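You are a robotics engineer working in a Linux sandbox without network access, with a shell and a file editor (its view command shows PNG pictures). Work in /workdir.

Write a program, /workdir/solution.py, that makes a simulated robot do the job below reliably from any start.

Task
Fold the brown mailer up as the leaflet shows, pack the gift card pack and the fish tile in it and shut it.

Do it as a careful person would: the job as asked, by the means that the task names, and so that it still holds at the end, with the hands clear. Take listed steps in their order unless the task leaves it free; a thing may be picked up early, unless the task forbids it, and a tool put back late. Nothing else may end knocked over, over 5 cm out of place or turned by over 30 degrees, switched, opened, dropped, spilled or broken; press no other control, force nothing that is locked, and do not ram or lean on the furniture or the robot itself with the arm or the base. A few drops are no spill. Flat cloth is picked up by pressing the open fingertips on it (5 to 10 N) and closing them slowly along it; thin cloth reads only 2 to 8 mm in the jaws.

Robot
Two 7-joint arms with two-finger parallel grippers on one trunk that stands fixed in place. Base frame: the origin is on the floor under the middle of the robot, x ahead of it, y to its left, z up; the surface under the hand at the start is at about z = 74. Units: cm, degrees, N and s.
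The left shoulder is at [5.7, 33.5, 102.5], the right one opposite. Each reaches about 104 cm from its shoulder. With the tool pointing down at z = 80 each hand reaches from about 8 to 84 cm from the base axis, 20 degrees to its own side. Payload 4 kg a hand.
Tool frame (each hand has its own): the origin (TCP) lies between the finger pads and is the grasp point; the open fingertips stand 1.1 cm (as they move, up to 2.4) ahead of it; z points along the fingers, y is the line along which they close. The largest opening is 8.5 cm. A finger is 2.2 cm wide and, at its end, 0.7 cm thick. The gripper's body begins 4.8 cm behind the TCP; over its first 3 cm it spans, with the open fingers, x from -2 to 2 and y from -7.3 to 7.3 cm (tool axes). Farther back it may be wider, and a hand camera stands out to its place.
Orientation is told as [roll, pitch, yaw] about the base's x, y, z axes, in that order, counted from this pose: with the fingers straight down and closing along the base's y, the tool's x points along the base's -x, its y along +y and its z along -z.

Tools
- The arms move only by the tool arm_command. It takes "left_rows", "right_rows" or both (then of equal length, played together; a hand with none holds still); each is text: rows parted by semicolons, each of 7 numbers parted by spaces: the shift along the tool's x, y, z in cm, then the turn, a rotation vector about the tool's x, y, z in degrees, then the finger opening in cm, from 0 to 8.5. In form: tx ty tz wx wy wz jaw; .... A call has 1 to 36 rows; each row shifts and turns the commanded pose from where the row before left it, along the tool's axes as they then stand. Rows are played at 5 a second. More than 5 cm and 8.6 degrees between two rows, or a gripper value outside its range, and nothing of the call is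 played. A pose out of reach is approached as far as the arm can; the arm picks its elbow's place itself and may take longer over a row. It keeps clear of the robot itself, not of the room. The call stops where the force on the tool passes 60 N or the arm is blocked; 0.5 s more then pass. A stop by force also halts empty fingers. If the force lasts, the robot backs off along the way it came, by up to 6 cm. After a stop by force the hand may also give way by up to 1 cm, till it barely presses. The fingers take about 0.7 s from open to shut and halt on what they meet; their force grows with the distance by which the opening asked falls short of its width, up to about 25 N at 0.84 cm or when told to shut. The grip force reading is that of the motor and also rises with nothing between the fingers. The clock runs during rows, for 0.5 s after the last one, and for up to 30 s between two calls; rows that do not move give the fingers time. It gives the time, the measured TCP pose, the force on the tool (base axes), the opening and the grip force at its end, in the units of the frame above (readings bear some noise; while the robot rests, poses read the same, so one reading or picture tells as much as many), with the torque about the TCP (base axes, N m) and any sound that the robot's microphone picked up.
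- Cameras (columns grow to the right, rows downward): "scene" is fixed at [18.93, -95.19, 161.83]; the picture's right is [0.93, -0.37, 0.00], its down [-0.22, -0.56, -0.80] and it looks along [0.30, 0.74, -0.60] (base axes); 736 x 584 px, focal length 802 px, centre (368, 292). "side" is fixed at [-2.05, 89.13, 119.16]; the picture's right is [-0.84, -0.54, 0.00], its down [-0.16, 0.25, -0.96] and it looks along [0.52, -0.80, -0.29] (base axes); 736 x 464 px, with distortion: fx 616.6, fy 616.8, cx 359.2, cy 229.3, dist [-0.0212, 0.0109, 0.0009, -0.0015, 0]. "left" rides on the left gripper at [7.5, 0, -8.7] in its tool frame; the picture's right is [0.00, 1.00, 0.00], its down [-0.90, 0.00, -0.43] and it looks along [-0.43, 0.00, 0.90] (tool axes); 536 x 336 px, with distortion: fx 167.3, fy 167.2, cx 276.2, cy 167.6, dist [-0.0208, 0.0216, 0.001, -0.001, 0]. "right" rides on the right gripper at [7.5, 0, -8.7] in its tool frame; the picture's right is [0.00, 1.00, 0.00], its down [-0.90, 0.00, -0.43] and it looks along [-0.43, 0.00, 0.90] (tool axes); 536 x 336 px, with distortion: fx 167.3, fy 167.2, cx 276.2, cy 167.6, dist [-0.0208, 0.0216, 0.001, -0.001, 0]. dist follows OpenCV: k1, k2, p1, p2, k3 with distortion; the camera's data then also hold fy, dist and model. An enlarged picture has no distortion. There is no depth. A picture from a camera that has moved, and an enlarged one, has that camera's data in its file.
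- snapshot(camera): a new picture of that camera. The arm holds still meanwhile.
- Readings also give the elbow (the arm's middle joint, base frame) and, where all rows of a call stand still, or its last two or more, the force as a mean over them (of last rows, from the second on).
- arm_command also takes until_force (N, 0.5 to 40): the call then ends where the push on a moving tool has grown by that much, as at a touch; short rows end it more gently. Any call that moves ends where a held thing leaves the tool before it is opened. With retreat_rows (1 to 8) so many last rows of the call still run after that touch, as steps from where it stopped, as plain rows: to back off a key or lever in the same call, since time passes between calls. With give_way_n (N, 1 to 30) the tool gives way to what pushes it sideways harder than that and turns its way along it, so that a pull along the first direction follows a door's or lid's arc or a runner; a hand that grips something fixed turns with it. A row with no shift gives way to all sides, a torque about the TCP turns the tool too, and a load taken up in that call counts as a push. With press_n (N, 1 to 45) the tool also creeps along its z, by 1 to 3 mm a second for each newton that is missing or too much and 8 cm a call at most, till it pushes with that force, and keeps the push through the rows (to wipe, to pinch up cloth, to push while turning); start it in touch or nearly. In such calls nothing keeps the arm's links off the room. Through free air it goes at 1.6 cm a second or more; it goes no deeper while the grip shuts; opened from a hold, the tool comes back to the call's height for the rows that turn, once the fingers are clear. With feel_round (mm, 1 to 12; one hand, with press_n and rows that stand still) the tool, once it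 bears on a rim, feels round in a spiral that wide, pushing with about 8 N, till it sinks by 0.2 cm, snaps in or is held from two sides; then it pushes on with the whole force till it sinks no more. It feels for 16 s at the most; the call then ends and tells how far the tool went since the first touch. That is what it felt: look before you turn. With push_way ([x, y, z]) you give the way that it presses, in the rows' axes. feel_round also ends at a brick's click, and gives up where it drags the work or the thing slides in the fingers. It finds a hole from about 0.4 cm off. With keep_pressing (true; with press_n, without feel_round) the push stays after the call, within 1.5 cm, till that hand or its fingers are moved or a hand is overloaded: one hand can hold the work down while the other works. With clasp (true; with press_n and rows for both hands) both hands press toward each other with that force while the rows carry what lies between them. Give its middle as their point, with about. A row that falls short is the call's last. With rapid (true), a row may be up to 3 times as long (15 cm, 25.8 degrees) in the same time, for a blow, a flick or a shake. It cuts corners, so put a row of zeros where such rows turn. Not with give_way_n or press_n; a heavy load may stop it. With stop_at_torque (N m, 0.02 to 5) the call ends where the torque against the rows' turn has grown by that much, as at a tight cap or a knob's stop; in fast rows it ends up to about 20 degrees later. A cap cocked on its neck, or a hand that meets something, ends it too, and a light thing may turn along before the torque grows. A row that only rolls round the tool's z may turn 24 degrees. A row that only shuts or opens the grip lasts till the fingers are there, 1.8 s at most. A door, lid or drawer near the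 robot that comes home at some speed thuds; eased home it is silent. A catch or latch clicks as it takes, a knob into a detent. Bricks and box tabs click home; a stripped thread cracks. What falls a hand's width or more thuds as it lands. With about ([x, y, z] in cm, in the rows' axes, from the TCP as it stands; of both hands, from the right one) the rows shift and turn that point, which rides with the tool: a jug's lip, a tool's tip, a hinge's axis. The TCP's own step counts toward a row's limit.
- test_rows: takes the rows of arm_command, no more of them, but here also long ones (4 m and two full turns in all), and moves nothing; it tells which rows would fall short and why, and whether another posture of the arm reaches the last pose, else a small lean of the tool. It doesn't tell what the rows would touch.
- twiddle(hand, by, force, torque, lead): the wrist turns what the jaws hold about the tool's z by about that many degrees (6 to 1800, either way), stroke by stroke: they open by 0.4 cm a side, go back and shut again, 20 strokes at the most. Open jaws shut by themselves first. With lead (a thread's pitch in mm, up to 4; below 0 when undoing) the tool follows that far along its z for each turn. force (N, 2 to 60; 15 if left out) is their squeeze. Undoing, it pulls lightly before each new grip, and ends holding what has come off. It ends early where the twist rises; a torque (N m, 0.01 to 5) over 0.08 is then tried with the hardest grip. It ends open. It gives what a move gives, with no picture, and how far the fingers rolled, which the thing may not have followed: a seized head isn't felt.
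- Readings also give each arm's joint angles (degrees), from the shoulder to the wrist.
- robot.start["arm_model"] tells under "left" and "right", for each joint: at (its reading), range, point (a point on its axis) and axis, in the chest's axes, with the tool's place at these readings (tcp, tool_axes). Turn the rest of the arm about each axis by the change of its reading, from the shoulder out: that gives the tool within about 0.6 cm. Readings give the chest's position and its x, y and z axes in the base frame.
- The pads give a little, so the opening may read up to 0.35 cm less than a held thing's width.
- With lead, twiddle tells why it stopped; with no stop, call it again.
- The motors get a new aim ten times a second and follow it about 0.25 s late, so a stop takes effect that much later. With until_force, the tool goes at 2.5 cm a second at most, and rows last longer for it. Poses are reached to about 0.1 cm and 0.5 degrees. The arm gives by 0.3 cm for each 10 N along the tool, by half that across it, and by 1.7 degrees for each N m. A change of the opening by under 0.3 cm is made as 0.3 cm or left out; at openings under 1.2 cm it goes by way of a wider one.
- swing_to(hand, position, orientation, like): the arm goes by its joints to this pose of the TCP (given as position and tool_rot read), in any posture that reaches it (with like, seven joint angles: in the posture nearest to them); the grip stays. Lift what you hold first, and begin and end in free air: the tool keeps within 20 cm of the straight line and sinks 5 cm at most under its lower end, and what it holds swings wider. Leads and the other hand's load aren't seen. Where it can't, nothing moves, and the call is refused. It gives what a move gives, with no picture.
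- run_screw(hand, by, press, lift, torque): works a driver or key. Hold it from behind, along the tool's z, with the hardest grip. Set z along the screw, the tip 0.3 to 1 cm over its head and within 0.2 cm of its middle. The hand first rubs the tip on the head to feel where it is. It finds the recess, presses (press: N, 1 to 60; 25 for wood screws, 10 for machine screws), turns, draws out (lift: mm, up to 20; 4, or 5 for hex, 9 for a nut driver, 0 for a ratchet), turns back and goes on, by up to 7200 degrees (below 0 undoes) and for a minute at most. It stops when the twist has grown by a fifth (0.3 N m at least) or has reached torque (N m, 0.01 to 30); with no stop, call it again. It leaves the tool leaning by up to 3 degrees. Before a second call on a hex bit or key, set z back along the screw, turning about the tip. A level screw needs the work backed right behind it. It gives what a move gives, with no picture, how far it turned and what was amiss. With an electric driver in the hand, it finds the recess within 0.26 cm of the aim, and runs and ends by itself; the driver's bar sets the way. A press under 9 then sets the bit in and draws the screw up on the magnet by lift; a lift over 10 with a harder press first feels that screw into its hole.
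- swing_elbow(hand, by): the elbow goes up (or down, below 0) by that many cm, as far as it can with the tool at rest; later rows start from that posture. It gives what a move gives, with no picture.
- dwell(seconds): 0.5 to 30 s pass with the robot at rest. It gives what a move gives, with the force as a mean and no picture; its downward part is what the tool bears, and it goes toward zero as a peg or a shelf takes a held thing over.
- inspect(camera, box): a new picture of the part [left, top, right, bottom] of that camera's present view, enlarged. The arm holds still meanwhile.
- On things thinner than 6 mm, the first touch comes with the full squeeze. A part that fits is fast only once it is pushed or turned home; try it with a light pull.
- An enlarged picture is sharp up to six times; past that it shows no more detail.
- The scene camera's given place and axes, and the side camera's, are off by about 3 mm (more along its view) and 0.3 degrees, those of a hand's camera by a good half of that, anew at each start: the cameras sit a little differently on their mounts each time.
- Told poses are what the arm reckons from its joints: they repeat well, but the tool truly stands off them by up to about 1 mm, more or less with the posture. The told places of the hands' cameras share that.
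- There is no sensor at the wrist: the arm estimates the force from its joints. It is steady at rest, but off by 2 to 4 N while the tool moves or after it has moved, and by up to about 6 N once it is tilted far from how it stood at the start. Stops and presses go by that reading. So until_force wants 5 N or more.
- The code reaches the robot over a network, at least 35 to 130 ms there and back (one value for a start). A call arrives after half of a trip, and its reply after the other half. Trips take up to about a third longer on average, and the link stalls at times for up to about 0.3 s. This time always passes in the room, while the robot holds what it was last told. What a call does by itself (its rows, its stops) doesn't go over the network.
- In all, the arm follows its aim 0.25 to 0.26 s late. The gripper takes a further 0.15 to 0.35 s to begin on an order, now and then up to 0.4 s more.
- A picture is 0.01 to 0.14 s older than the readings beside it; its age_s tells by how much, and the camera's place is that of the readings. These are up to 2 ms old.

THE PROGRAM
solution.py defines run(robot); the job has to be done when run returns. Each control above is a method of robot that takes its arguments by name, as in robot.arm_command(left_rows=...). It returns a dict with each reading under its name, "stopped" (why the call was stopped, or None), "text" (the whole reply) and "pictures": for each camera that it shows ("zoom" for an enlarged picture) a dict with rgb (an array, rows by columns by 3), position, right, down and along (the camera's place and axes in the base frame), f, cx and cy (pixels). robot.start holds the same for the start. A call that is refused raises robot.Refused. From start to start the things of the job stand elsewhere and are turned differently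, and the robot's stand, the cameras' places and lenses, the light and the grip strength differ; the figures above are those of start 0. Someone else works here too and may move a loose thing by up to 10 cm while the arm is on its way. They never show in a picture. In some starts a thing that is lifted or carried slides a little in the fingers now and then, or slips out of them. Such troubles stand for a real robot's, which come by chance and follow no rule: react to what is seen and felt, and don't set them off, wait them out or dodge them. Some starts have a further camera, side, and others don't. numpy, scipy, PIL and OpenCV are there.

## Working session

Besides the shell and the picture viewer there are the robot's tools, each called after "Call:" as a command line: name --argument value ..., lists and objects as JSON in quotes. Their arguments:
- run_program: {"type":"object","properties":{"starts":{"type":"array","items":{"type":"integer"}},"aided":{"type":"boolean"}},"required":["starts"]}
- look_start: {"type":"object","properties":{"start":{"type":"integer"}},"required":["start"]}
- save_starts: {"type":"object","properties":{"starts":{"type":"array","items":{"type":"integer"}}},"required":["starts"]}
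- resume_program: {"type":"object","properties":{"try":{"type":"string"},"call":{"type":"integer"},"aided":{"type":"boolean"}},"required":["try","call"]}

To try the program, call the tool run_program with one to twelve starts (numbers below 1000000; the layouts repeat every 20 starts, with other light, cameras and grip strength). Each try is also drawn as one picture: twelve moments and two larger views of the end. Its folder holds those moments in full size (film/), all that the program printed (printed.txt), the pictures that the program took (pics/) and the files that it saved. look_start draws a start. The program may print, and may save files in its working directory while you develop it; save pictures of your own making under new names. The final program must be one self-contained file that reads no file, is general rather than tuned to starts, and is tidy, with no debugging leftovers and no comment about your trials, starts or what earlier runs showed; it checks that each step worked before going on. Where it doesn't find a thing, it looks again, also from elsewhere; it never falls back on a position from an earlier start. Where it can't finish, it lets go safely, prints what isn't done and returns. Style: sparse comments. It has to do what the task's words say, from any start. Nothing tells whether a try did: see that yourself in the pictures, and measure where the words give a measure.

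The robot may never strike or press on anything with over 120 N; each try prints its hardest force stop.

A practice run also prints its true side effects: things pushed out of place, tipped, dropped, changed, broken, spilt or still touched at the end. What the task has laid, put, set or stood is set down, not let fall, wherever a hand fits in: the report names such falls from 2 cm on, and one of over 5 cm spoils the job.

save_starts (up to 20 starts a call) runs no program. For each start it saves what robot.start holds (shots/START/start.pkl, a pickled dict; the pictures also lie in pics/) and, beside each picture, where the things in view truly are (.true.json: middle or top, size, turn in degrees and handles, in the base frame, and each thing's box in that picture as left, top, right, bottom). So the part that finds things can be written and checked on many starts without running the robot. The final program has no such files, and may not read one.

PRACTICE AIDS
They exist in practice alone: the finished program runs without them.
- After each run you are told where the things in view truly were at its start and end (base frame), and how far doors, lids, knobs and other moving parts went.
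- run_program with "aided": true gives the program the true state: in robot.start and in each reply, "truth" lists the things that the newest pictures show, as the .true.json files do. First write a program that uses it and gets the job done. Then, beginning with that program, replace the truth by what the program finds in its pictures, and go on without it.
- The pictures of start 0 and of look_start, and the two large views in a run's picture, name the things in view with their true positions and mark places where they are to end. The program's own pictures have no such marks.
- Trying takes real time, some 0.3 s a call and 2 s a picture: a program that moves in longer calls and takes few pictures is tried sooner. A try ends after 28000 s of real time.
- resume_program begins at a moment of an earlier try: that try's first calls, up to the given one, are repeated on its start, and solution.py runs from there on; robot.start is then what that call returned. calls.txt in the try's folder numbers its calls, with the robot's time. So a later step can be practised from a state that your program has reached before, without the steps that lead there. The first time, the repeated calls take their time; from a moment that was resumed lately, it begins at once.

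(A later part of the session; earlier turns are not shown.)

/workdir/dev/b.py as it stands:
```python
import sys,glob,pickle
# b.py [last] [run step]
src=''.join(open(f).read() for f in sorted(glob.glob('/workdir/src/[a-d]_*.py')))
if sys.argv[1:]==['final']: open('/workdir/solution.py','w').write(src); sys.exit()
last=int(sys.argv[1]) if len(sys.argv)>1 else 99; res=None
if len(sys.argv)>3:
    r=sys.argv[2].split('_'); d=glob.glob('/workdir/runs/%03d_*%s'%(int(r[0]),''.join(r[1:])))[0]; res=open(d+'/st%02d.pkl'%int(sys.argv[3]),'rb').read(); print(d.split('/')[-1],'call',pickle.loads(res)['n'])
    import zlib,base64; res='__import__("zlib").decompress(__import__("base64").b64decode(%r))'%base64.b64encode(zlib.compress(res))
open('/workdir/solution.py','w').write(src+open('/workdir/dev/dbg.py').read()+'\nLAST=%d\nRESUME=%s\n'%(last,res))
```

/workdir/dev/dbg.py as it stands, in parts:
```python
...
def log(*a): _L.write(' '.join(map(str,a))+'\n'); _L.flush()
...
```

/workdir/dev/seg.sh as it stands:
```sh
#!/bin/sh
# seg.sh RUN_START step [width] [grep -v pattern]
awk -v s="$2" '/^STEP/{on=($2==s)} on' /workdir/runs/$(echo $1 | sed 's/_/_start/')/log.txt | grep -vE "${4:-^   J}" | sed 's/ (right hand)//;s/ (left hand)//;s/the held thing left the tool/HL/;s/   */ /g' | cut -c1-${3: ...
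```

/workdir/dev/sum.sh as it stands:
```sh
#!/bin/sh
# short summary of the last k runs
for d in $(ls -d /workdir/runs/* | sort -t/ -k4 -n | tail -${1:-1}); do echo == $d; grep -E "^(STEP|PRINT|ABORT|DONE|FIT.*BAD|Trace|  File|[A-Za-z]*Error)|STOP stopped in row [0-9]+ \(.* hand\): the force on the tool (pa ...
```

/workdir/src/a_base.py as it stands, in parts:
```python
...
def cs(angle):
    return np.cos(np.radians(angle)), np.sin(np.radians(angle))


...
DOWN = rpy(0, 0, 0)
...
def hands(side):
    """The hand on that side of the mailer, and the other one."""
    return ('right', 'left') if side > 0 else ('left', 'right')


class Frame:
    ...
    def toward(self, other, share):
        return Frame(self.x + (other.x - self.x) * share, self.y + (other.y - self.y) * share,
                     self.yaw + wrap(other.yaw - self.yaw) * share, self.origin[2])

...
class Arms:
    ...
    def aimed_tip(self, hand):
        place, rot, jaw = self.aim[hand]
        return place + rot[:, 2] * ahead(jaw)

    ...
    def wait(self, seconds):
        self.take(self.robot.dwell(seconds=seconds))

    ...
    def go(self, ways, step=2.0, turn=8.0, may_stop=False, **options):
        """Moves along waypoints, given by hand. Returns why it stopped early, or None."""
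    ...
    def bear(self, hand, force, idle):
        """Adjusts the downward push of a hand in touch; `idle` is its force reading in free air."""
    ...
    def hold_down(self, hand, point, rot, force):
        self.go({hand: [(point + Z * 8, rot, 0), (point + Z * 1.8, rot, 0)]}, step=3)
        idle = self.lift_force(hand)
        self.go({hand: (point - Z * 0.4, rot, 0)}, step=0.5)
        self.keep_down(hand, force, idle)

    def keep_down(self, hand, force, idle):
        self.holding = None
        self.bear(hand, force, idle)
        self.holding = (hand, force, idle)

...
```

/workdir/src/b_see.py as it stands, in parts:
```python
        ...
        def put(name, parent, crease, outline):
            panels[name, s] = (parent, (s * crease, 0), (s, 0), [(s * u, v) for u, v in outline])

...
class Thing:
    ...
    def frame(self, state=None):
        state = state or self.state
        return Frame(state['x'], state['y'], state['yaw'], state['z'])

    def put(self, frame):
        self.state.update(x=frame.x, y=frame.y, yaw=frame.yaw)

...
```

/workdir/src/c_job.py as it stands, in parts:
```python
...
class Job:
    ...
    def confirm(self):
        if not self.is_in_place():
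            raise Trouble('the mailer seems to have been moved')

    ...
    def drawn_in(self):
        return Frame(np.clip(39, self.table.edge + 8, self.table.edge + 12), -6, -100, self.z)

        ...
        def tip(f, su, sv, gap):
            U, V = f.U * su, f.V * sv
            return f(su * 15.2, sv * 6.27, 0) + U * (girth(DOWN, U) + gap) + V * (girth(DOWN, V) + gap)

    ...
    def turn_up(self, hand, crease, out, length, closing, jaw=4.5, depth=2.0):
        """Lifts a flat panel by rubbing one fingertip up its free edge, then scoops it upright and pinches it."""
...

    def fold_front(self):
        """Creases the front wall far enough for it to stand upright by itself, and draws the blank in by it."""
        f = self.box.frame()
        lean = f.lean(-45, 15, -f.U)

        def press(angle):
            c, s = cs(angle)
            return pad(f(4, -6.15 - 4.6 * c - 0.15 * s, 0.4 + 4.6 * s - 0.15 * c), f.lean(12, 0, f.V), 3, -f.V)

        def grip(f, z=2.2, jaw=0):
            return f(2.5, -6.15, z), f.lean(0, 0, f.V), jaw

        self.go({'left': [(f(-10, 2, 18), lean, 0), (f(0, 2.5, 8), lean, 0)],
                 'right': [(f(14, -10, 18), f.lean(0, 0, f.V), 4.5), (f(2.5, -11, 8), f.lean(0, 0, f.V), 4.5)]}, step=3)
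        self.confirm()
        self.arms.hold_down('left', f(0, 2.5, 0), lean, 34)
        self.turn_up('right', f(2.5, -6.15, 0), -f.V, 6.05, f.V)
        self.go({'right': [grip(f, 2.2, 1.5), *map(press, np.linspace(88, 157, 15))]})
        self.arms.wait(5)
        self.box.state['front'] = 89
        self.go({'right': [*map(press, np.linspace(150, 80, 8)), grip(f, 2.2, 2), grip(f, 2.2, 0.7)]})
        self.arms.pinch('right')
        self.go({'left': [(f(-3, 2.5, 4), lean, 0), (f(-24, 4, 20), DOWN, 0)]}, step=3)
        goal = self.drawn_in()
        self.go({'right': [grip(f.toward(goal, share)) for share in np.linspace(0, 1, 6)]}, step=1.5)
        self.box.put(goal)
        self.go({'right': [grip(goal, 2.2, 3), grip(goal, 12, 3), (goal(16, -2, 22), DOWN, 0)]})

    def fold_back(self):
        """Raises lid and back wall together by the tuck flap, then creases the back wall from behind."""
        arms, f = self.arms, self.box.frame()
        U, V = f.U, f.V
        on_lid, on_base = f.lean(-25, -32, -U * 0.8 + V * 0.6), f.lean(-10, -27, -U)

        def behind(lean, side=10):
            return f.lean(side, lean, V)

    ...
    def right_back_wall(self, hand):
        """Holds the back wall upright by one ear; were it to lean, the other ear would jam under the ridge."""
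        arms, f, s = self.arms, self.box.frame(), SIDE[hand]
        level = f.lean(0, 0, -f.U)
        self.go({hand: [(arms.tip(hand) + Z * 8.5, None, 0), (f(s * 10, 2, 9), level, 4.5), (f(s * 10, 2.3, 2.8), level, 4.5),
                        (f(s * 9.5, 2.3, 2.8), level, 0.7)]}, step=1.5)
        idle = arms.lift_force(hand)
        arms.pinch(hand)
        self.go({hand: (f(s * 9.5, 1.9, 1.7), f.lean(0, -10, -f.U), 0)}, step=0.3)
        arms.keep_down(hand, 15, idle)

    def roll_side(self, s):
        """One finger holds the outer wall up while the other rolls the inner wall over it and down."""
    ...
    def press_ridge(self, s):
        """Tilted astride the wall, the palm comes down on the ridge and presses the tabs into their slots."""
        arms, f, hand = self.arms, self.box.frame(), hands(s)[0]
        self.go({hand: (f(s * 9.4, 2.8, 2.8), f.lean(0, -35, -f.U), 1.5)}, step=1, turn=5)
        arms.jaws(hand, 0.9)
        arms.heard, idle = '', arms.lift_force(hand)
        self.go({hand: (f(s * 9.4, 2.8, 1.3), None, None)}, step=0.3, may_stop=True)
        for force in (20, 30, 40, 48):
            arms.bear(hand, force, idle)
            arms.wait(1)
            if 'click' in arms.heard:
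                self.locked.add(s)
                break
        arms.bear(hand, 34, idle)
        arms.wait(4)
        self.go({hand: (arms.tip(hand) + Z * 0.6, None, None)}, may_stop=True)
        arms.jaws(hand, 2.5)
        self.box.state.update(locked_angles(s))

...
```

Call:
run_program --starts '[102]' --aided true

```text
start 102: the program ran to its end; ended at 484 s after 240 calls; force stops 0; side effects: none; picture: runs/070_start102/film.png
truly, at the start (base frame, cm): brown mailer middle [37.7, 1.1, 74.1], turned -72.0 degrees; gift card pack middle [70.9, -24.1, 74.8], turned 105.0 degrees; brown mailer inside top [38.0, 1.2, 74.3], turned -72.0 degrees; fish tile middle [42.5, 22.7, 74.8], turned -53.0 degrees; brown mailer left lid wing middle [51.8, 17.2, 74.1], turned to 0.0 degrees (shut 90.0, open 0.0); brown mailer right wall top middle [42.7, -14.4, 74.1], turned to 0.0 degrees (shut 90.0, open 0.0); brown mailer right inner wall middle [43.7, -17.6, 74.1], turned to 0.0 degrees (shut 90.0, open 0.0); brown mailer right outer wall middle [41.6, -11.2, 74.1], turned to 0.0 degrees (shut 90.0, open 0.0); brown mailer left back ear middle [42.5, 15.5, 74.1], turned to 0.0 degrees (shut 90.0, open 0.0); brown mailer right back ear middle [50.0, -7.8, 74.1], turned to 0.0 degrees (shut 90.0, open 0.0); brown mailer right front ear middle [32.8, -13.3, 74.1], turned to -0.0 degrees (shut 90.0, open 0.0); brown mailer lid middle [55.0, 6.7, 74.1], turned to -0.0 degrees (shut 90.0, open 0.0); brown mailer left wall top middle [32.7, 16.6, 74.1], turned to 0.0 degrees (shut 90.0, open 0.0); brown mailer left inner wall middle [31.6, 19.8, 74.1], turned to 0.0 degrees (shut 90.0, open 0.0); brown mailer left outer wall middle [33.7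, 13.4, 74.1], turned to 0.0 degrees (shut 90.0, open 0.0); brown mailer back wall middle [46.4, 3.9, 74.1], turned to -0.0 degrees (shut 90.0, open 0.0)
truly, at the end (base frame, cm): brown mailer middle [43.9, -0.3, 74.1], turned -92.0 degrees; gift card pack middle [70.9, -24.1, 74.8], turned 105.0 degrees; brown mailer inside top [44.3, -0.3, 74.3], turned -92.0 degrees; fish tile middle [44.5, 32.6, 74.8], turned -60.0 degrees; brown mailer right lid wing middle [52.3, -11.6, 85.8], turned to 0.3 degrees (shut 90.0, open 0.0); brown mailer left lid wing middle [53.0, 10.3, 85.8], turned to 0.3 degrees (shut 90.0, open 0.0); brown mailer tuck flap middle [55.2, -0.7, 93.8], turned to 22.1 degrees (shut 90.0, open 0.0); brown mailer left wall top middle [44.2, 9.2, 80.3], turned to 87.6 degrees (shut 90.0, open 0.0); brown mailer right wall top middle [43.6, -9.8, 80.2], turned to 92.0 degrees (shut 90.0, open 0.0); brown mailer lid middle [52.6, -0.6, 85.7], turned to -23.9 degrees (shut 90.0, open 0.0); brown mailer right back ear middle [47.0, -9.9, 77.1], turned to 89.5 degrees (shut 90.0, open 0.0); brown mailer left outer wall middle [44.2, 9.5, 77.2], turned to 89.5 degrees (shut 90.0, open 0.0); brown mailer right outer wall middle [43.6, -10.2, 77.2], turned to 89.5 degrees (shut 90.0, open 0.0); brown mailer left back ear middle [47.7, 9.1, 77.1], turned to 89.5 degrees (shut 90.0, open 0.0); brown mailer left inner wall middle [44.2, 8.8, 77.3], turned to 91.7 degrees (shut 90.0, open 0.0); brown mailer right inner wall middle [43.6, -9.5, 77.2], turned to 87.3 degrees (shut 90.0, open 0.0)
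truly, parts that move: brown mailer left lid wing turns from 90 (shut) to 0 (open) degrees: 0 at the start, 0 to 0.4 on the way, 0.3 at the end; brown mailer right wall top turns from 90 (shut) to 0 (open) degrees: 0 at the start, -3.1 to 93.1 on the way, 92 at the end; brown mailer right inner wall turns from 90 (shut) to 0 (open) degrees: 0 at the start, 0 to 133.5 on the way, 87.3 at the end; brown mailer right outer wall turns from 90 (shut) to 0 (open) degrees: 0 at the start, -0.1 to 90.5 on the way, 89.5 at the end; brown mailer left back ear turns from 90 (shut) to 0 (open) degrees: 0 at the start, -37.2 to 142.5 on the way, 89.5 at the end; brown mailer right back ear turns from 90 (shut) to 0 (open) degrees: 0 at the start, -37.2 to 146 on the way, 89.5 at the end; brown mailer right front ear turns from 90 (shut) to 0 (open) degrees: -0 at the start, -27.9 to 149.6 on the way, 89.5 at the end; brown mailer lid turns from 90 (shut) to 0 (open) degrees: -0 at the start, -50.3 to 7.4 on the way, -23.9 at the end
```

```bash
cd /workdir; sh dev/sum.sh 1; sh dev/seg.sh 070_102 1 130 | tail -12;  for s in 5 6; do sh dev/seg.sh 070_102 $s 110 | grep -E "press_ridge|bear.* r\(|bear.*click|FIT" | head -14; done
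```

```text
== /workdir/runs/070_start102
S 0@9 1@35 2@60 3@95 4@123 5@140 6@191 7@240
#48 turn_up:902 r(33.3 -0.2 75.94)F(-0 1 -2)o0.65 | 39.8 2.2 -89.1 front=84
#49 turn_up:903 r(33.3 -0.2 75.99)F(-1 0 -2)o0.65 | 39.8 2.2 -89.1
#50 turn_up:904 r(33.6 -0.2 76.01)F(3 -0 -1)o0.32 | 39.8 2.2 -89.1 front=89
#51 fold_front:923 r(38.9 -1.6 77.03)F(-7 -1 17)o3.21 | 39.8 2.2 -89.1 front=143 feL=-16 feR=-16
#52 fold_front:924 | 39.8 2.2 -89.1 front=147 feL=-28 feR=-28
#53 fold_front:926 r(33.3 -0.2 76.14)F(0 0 0)o0.68 | 39.8 2.2 -89.1 front=85 feL=-12 feR=-12
#54 fold_front:927 r(33.6 -0.2 76.04)F(6 0 -0)o0.32 | 39.8 2.2 -89.1 front=89
#55 fold_front:928 l(43.2 26.2 93.91)F(-1 -1 0) | 39.5 2.1 -90.0
#56 fold_front:930 r(26.6 -7.2 76.05)F(2 1 -2)o0.27 | 33.1 -6.0 -100.3
#57 fold_front:932 r(28.3 -21.2 95.98)F(1 2 -2) | 33.1 -6.1 -100.0 front=85
#58 hover:617 l(39.9 13.9 102.00)F(-1 -2 -0) r(40.0 -25.9 101.95)F(1 2 -2) | 33.1 -6.1 -100.0
FIT@60 mailer ok m 0.05 (33.0 -6.2 -100.2) err -0.05 -0.08 -0.3 front=85/85
#169 press_ridge:1082 r(45.7 -9.5 77.00)F(3 -1 6)o1.59 | 43.3 -0.3 -90.6 rR=41 iR=128
#170 press_ridge:1083 r(45.7 -9.6 76.92)F(2 -3 4)o1.27 | 43.3 -0.3 -90.6 rR=48 iR=125
#171 press_ridge:1085 r(45.8 -9.7 75.71)F(0 -4 11)o1.11 | 43.3 -0.3 -90.6 back=87 rR=54 iR=122
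#172 bear:250 r(45.9 -9.7 75.39)F(0 -5 16)o1.08 | 43.3 -0.3 -90.6 rR=57
#173 bear:250 r(45.9 -9.7 75.31)F(-0 -6 21)o1.05 | 43.3 -0.3 -90.6 rR=59 iR=120
#174 press_ridge:1088 | 43.3 -0.2 -90.6 rR=65 iR=113
#175 bear:250 r(45.8 -9.7 75.18)F(-3 -8 31)o1.05 | 43.3 -0.2 -90.6 rR=70 iR=109
#176 press_ridge:1088 | 43.3 -0.2 -90.6
#177 bear:250 r(45.8 -9.7 75.17)F(-0 -1 5)o0.97 STOP 2: HL | 43.3 -0.2 -90.9 iR=111
#179 bear:250 r(45.8 -9.7 75.08)F(-3 -4 19)o1.00 | 43.4 -0.2 -90.9 rR=80 iR=100
#180 bear:250 r(45.8 -9.7 74.95)F(-6 -6 36)o1.00 ['heard: click, click'] | 43.4 -0.2 -90.9 rR=87 iR=94
#181 bear:250 r(45.8 -9.7 74.91)F(-6 -7 41)o1.00 | 43.4 -0.2 -90.9 rR=90 iR=90
#182 press_ridge:1088 | 43.4 -0.2 -90.9
#183 press_ridge:1093 | 43.4 -0.2 -90.6 rR=92
#197 bear:250 r(43.7 -3.8 74.45)F(-2 4 30) | 43.6 -0.3 -91.2 rR=92 iR=88
#198 bear:250 r(43.7 -3.8 74.42)F(-1 3 34) | 43.6 -0.3 -91.2
#208 bear:250 r(43.8 -3.9 74.43)F(1 2 27) | 43.7 -0.5 -91.2
#217 press_ridge:1082 l(46.5 8.8 76.98)F(3 -1 2)o1.51 STOP 7: HL | 43.8 -0.4 -91.8 rL=44 iL=126
#218 bear:250 r(43.9 -3.8 74.44)F(-2 -2 17) | 43.8 -0.4 -91.8
#219 bear:250 r(43.9 -3.8 74.43)F(-3 -3 24) | 43.8 -0.4 -91.7
#220 press_ridge:1082 l(46.3 8.8 76.73)F(3 -3 0)o1.51 | 43.8 -0.4 -91.7
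#221 press_ridge:1083 l(46.3 9.0 76.62)F(4 -1 0)o1.19 | 43.8 -0.4 -91.7 rL=50
#222 press_ridge:1085 l(46.4 9.0 75.52)F(2 -1 6)o1.05 | 43.8 -0.4 -91.7 rL=56 iL=122
#224 press_ridge:1088 | 43.8 -0.4 -92.0 rL=63 iL=116
#225 bear:250 l(46.3 9.1 75.07)F(-2 2 24)o1.00 ['heard: click, click'] | 43.8 -0.4 -92.0 rL=81 iL=98
#227 bear:250 r(43.9 -3.8 74.43)F(-3 -3 19) | 43.9 -0.3 -91.7
#228 bear:250 r(43.9 -3.8 74.43)F(-3 -4 24) | 43.9 -0.3 -91.7
#231 press_ridge:1088 | 43.9 -0.3 -91.7
```

```bash
cd /workdir; python3 - <<'E'
p='src/c_job.py'; s=open(p).read()
a=s.index("    def fold_front(self):"); b=s.index("    def fold_back(self):")
s=s[:a]+'''    def fold_front(self):
        f = self.box.frame()
        lean = f.lean(-45, 15, -f.U)

        def grip(f, angle, r=2.0, jaw=0):
            c, s = cs(angle)
            return f(2.5, -6.15 - r * c, 0.15 + r * s), f.lean(0, angle - 90, f.V), jaw

        self.go({'left': [(f(-10, 2, 18), lean, 0), (f(0, 2, 8), lean, 0)],
                 'right': [(f(14, -10, 18), f.lean(0, 0, f.V), 4.5), (f(2.5, -11, 8), f.lean(0, 0, f.V), 4.5)]}, step=3)
        self.confirm()
        self.arms.hold_down('left', f(0, 2, 0), lean, 34)
        self.turn_up('right', f(2.5, -6.15, 0), -f.V, 6.05, f.V)
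        self.go({'left': [(f(-3, 2, 4), lean, 0), (f(-24, 4, 20), DOWN, 0)]}, step=3)
        goal = self.drawn_in()
        self.go({'right': [grip(f.toward(goal, share), 90) for share in np.linspace(0, 1, 6)]}, step=1.5)
        self.box.put(goal)
        self.go({'right': [grip(goal, angle) for angle in np.linspace(90, 146, 13)]})
        self.arms.wait(5)
        self.go({'right': [grip(goal, angle) for angle in np.linspace(146, 90, 8)]})
        self.box.state['front'] = 85
        self.go({'right': [grip(goal, 90, 2, 3), grip(goal, 90, 12, 3), (goal(16, -2, 22), DOWN, 0)]})

'''+s[b:]
s=s.replace('''        """Holds the back wall upright by one ear; were it to lean, the other ear would jam under the ridge."""''','''        """Holds the back wall upright by one ear; leaning either way, it would jam the side that is rolled in."""''')
s=s.replace("""        arms.keep_down(hand, 15, idle)

""","""        arms.bear(hand, 15, idle)
        self.go({hand: (arms.tip(hand) + Z * 0.25 + f.V * 0.1, None, None)})

""")
s=s.replace("""        for force in (20, 30, 40, 48):
            arms.bear(hand, force, idle)
            arms.wait(1)
            if 'click' in arms.heard:
                self.locked.add(s)
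                break
""","""        for force in (20, 30, 38, 15, 38, 44, 15, 44):
            arms.bear(hand, force, idle)
            arms.wait(1)
            if 'click' in arms.heard:
                self.locked.add(s)
                break
            if force > 30 and not arms.holding:
                self.go({other: (arms.aimed_tip(other) + Z * 0.1, None, None)}, may_stop=True)
""")
s=s.replace("""        arms, f, hand = self.arms, self.box.frame(), hands(s)[0]
        self.go({hand: (f(s * 9.4, 2.8, 2.8)""","""        arms, f, (hand, other) = self.arms, self.box.frame(), hands(s)
        self.go({hand: (f(s * 9.4, 2.8, 2.8)""")
open(p,'w').write(s)
E
python3 dev/b.py 99 68_102 5
```

```text
068_start102 call 137
```

Call:
resume_program --try "068_start102" --call 137 --aided true

```text
start 102: the program ran to its end; ended at 748 s after 240 calls; force stops 0; side effects: none; picture: runs/071_start102/film.png
truly, at the start (base frame, cm): brown mailer middle [37.7, 1.1, 74.1], turned -72.0 degrees; gift card pack middle [70.9, -24.1, 74.8], turned 105.0 degrees; brown mailer inside top [38.0, 1.2, 74.3], turned -72.0 degrees; fish tile middle [42.5, 22.7, 74.8], turned -53.0 degrees; brown mailer left lid wing middle [51.8, 17.2, 74.1], turned to 0.0 degrees (shut 90.0, open 0.0); brown mailer right wall top middle [42.7, -14.4, 74.1], turned to 0.0 degrees (shut 90.0, open 0.0); brown mailer right inner wall middle [43.7, -17.6, 74.1], turned to 0.0 degrees (shut 90.0, open 0.0); brown mailer right outer wall middle [41.6, -11.2, 74.1], turned to 0.0 degrees (shut 90.0, open 0.0); brown mailer left back ear middle [42.5, 15.5, 74.1], turned to 0.0 degrees (shut 90.0, open 0.0); brown mailer right back ear middle [50.0, -7.8, 74.1],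 turned to 0.0 degrees (shut 90.0, open 0.0); brown mailer right front ear middle [32.8, -13.3, 74.1], turned to -0.0 degrees (shut 90.0, open 0.0); brown mailer lid middle [55.0, 6.7, 74.1], turned to -0.0 degrees (shut 90.0, open 0.0); brown mailer left wall top middle [32.7, 16.6, 74.1], turned to 0.0 degrees (shut 90.0, open 0.0); brown mailer left inner wall middle [31.6, 19.8, 74.1], turned to 0.0 degrees (shut 90.0, open 0.0); brown mailer left outer wall middle [33.7, 13.4, 74.1], turned to 0.0 degrees (shut 90.0, open 0.0); brown mailer back wall middle [46.4, 3.9, 74.1], turned to -0.0 degrees (shut 90.0, open 0.0)
truly, at the end (base frame, cm): brown mailer middle [41.2, 0.0, 74.1], turned -93.0 degrees; gift card pack middle [41.3, -4.0, 75.1], turned 89.0 degrees; brown mailer inside top [41.6, 0.0, 74.3], turned -93.0 degrees; fish tile middle [41.4, 3.5, 75.1], turned -93.0 degrees; brown mailer left wall top middle [41.6, 9.5, 80.3], turned to 87.9 degrees (shut 90.0, open 0.0); brown mailer right wall top middle [40.7, -9.5, 80.2], turned to 91.8 degrees (shut 90.0, open 0.0); brown mailer left lid wing middle [41.5, 8.5, 77.8], turned to 94.6 degrees (shut 90.0, open 0.0); brown mailer left outer wall middle [41.6, 9.9, 77.2], turned to 89.6 degrees (shut 90.0, open 0.0); brown mailer right back ear middle [44.1, -9.6, 77.0], turned to 89.6 degrees (shut 90.0, open 0.0); brown mailer right outer wall middle [40.7, -9.8, 77.2], turned to 89.6 degrees (shut 90.0, open 0.0); brown mailer right lid wing middle [40.8, -8.4, 77.8], turned to 96.0 degrees (shut 90.0, open 0.0); brown mailer left back ear middle [44.9, 9.4, 77.0], turned to 89.6 degrees (shut 90.0, open 0.0); brown mailer left inner wall middle [41.6, 9.1, 77.3], turned to 91.5 degrees (shut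 90.0, open 0.0); brown mailer right inner wall middle [40.8, -9.1, 77.2], turned to 87.5 degrees (shut 90.0, open 0.0); brown mailer left front ear middle [38.1, 9.7, 77.1], turned to 89.5 degrees (shut 90.0, open 0.0); brown mailer right front ear middle [37.3, -9.3, 77.1], turned to 89.5 degrees (shut 90.0, open 0.0)
truly, parts that move: brown mailer left lid wing turns from 90 (shut) to 0 (open) degrees: 0 at the start, 0 to 161.7 on the way, 94.6 at the end; brown mailer right wall top turns from 90 (shut) to 0 (open) degrees: 0 at the start, -3 to 92.8 on the way, 91.8 at the end; brown mailer right inner wall turns from 90 (shut) to 0 (open) degrees: 0 at the start, 0 to 131 on the way, 87.5 at the end; brown mailer right outer wall turns from 90 (shut) to 0 (open) degrees: 0 at the start, -0.1 to 90.4 on the way, 89.6 at the end; brown mailer left back ear turns from 90 (shut) to 0 (open) degrees: 0 at the start, -33.3 to 141.9 on the way, 89.6 at the end; brown mailer right back ear turns from 90 (shut) to 0 (open) degrees: 0 at the start, -33.3 to 141.7 on the way, 89.6 at the end; brown mailer right front ear turns from 90 (shut) to 0 (open) degrees: -0 at the start, -18.6 to 148.8 on the way, 89.5 at the end; brown mailer lid turns from 90 (shut) to 0 (open) degrees: -0 at the start, -49.5 to 91 on the way, 91 at the end
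```

```bash
cd /workdir; sh dev/sum.sh 1; sh dev/seg.sh 071_102 5 110 | grep -E "right_back|press_ridge|bear|FIT" | tail -22; grep -E "^(FIT|CONF)" runs/071*/log.txt | cut -c1-90 | sed -n '5,$p' | sed -E 's/\([^)]*\) //' | tr '\n' ';'
```

```text
== /workdir/runs/071_start102
S 5@137 6@189 7@238 8@263 9@277 10@300 11@321 12@342 13@358
DONE t=748
#158 right_back_wall:1055 l(45.5 9.3 76.71)F(1 -1 -1)o0.27 | 43.3 -0.1 -91.0
#159 right_back_wall:1056 l(45.3 9.3 75.87)F(3 1 6)o0.27 | 43.6 -0.3 -90.0 back=84
#160 bear:250 l(45.3 9.2 75.77)F(0 1 11)o0.27 | 43.6 -0.3 -90.0
#161 right_back_wall:1058 l(45.3 9.3 75.93)F(0 -0 -0)o0.27 | 43.7 -0.3 -90.0
#167 press_ridge:1078 r(46.0 -9.5 76.99)F(2 -0 4)o1.59 | 43.7 -0.3 -90.0 rR=44 iR=125
#168 press_ridge:1079 r(46.0 -9.6 76.93)F(2 -2 1)o1.24 | 43.7 -0.2 -90.0 rR=52 iR=123
#169 press_ridge:1081 r(46.1 -9.7 75.69)F(1 -5 8)o1.11 | 43.7 -0.2 -90.0 rR=56
#170 bear:250 r(46.1 -9.7 75.40)F(-0 -6 16)o1.08 | 43.7 -0.2 -90.0 rR=58 iR=120
#171 bear:250 r(46.1 -9.7 75.33)F(-1 -7 19)o1.05 | 43.7 -0.2 -90.0 rR=61 iR=117
#172 press_ridge:1084 | 43.7 -0.2 -90.0 rR=66 iR=112
#173 bear:250 r(46.0 -9.7 75.23)F(-2 -8 29)o1.08 | 43.7 -0.2 -90.0 rR=70 iR=109
#174 press_ridge:1084 | 43.7 -0.2 -89.7
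#175 bear:250 r(45.9 -9.8 75.21)F(0 -1 3)o1.00 STOP 2: HL | 43.6 -0.2 -90.0 iR=111
#176 bear:250 r(46.0 -9.7 75.09)F(-3 -3 18)o1.05 ['heard: click, click'] | 43.6 -0.2 -90.0 rR=81 iR=99
#177 bear:250 r(45.9 -9.7 74.97)F(1 -1 4)o1.00 STOP 2: HL | 43.6 -0.2 -90.0 tilt1 rR=88 iR=92
#178 bear:250 r(45.9 -9.7 74.95)F(-2 -3 22)o1.00 | 43.6 -0.2 -90.0 tilt1
#179 bear:250 r(45.9 -9.6 74.90)F(-5 -5 37)o1.05 | 43.6 -0.2 -90.0 tilt1 rR=90 iR=90
#180 press_ridge:1084 | 43.6 -0.1 -90.0 tilt1
#181 press_ridge:1091 | 43.6 -0.1 -89.7 tilt1
#182 press_ridge:1092 r(46.1 -9.6 75.30)F(-1 -2 -3)o1.00 STOP 2: HL | 43.7 -0.1 -90.0 tilt1 back=86
#183 press_ridge:1093 r(46.1 -9.6 75.37)F(1 1 -1)o2.48 | 44.0 -0.3 -88.3 tilt2
FIT@189 mailer ok m 0.02 (44.4 -0.7 -85.7) err 0.02 -0.12 0.3 lid=-27/-24 tuck=20/22
CONF@242 m 0.02 err 0.00 -0.15 -0.0;FIT@249 mailer ok m 0.01 err 0.07 -0.10 -0.1 wR=0/0 lid=-24/-24 tuck=21/2;CONF@252 m 0.02 err 0.07 -0.10 -0.4;FIT@263 mailer ok m 0.01 err 0.07 -0.10 -0.4 wR=96/98 lid=-27/-27 tuck=16;CONF@266 m 0.03 err 0.07 -0.10 -0.6;FIT@277 mailer ok m 0.02 err -0.07 -0.15 0.2 wL=94/95 lid=-27/-27 tuck=17;CONF@281 m 0.01 err -0.07 -0.15 0.2;FIT@288 mailer ok m 0.01 err 0.02 -0.15 0.1 tuck=16/20 lid=-26/-26;CONF@291 m 0.02 err 0.02 -0.15 -0.2;FIT@300 mailer ok m 0.01 err 0.22 -0.22 0.4 tuck=63/66 lid=-24/-26;FIT@302 gift c ok m 0.00 err -0.10 -0.03 0.4 ;FIT@305 gift c ok m 0.00 err -0.05 -0.08 -0.2 ;FIT@310 gift c ok m 0.01 err 0.03 -0.05 -0.1 ;CONF@311 m 0.01 err 0.22 -0.22 0.8;FIT@318 mailer ok m 0.01 err 0.17 -0.17 0.0 ;FIT@323 fish t ok m 0.00 err 0.12 -0.11 -0.4 ;FIT@326 fish t ok m 0.00 err 0.19 -0.11 0.2 ;FIT@331 fish t ok m 0.00 err 0.18 -0.11 0.2 ;CONF@332 m 0.01 err 0.17 -0.17 0.4;FIT@339 mailer ok m 0.01 err 0.17 -0.17 -0.2 ;CONF@345 m 0.02 err 0.17 -0.17 -0.2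;FIT@358 mailer ok m 0.01 err -0.23 -0.15 -0.2 lid=43/42 tuck=64/65;CONF@361 m 0.02 err -0.23 -0.15 0.1;FIT@377 mailer ok m 0.01 err -0.11 -0.15 -0.0 lid=90/91 tuck=89/89;
```

```bash
cd /workdir; python3 dev/b.py; cat > dev/sum.sh <<'E'
#!/bin/sh
# short summary of the last k runs
for d in $(ls -d /workdir/runs/* | sort -t/ -k4 -n | tail -${1:-1}); do echo == $(basename $d) $(grep TABLE $d/log.txt); grep -E "^(STEP|PRINT|ABORT|DONE|FIT.*BAD|Trace|  File|[A-Za-z]*Error)|passed its limit|click|out of reach" $d/log.txt | grep -v "withdraw" | sed -E 's/^#([0-9]+).*F\([^ ]* [^ ]* ([^)]*)\).*click.*/STEP c\1:\2N x x/; s/^#([0-9]+) press.*click.*/STEP c\1 x x/' | cut -c1-${2:-150} | awk '/^STEP c/{s=s" "$2;next}/^STEP/{s=s" "$2"@"$(NF-1);next}{if(s)print "S"s; s=""; print}END{if(s)print "S"s}' | head -${3:-14}; done
E
```

```text
(no output)
```

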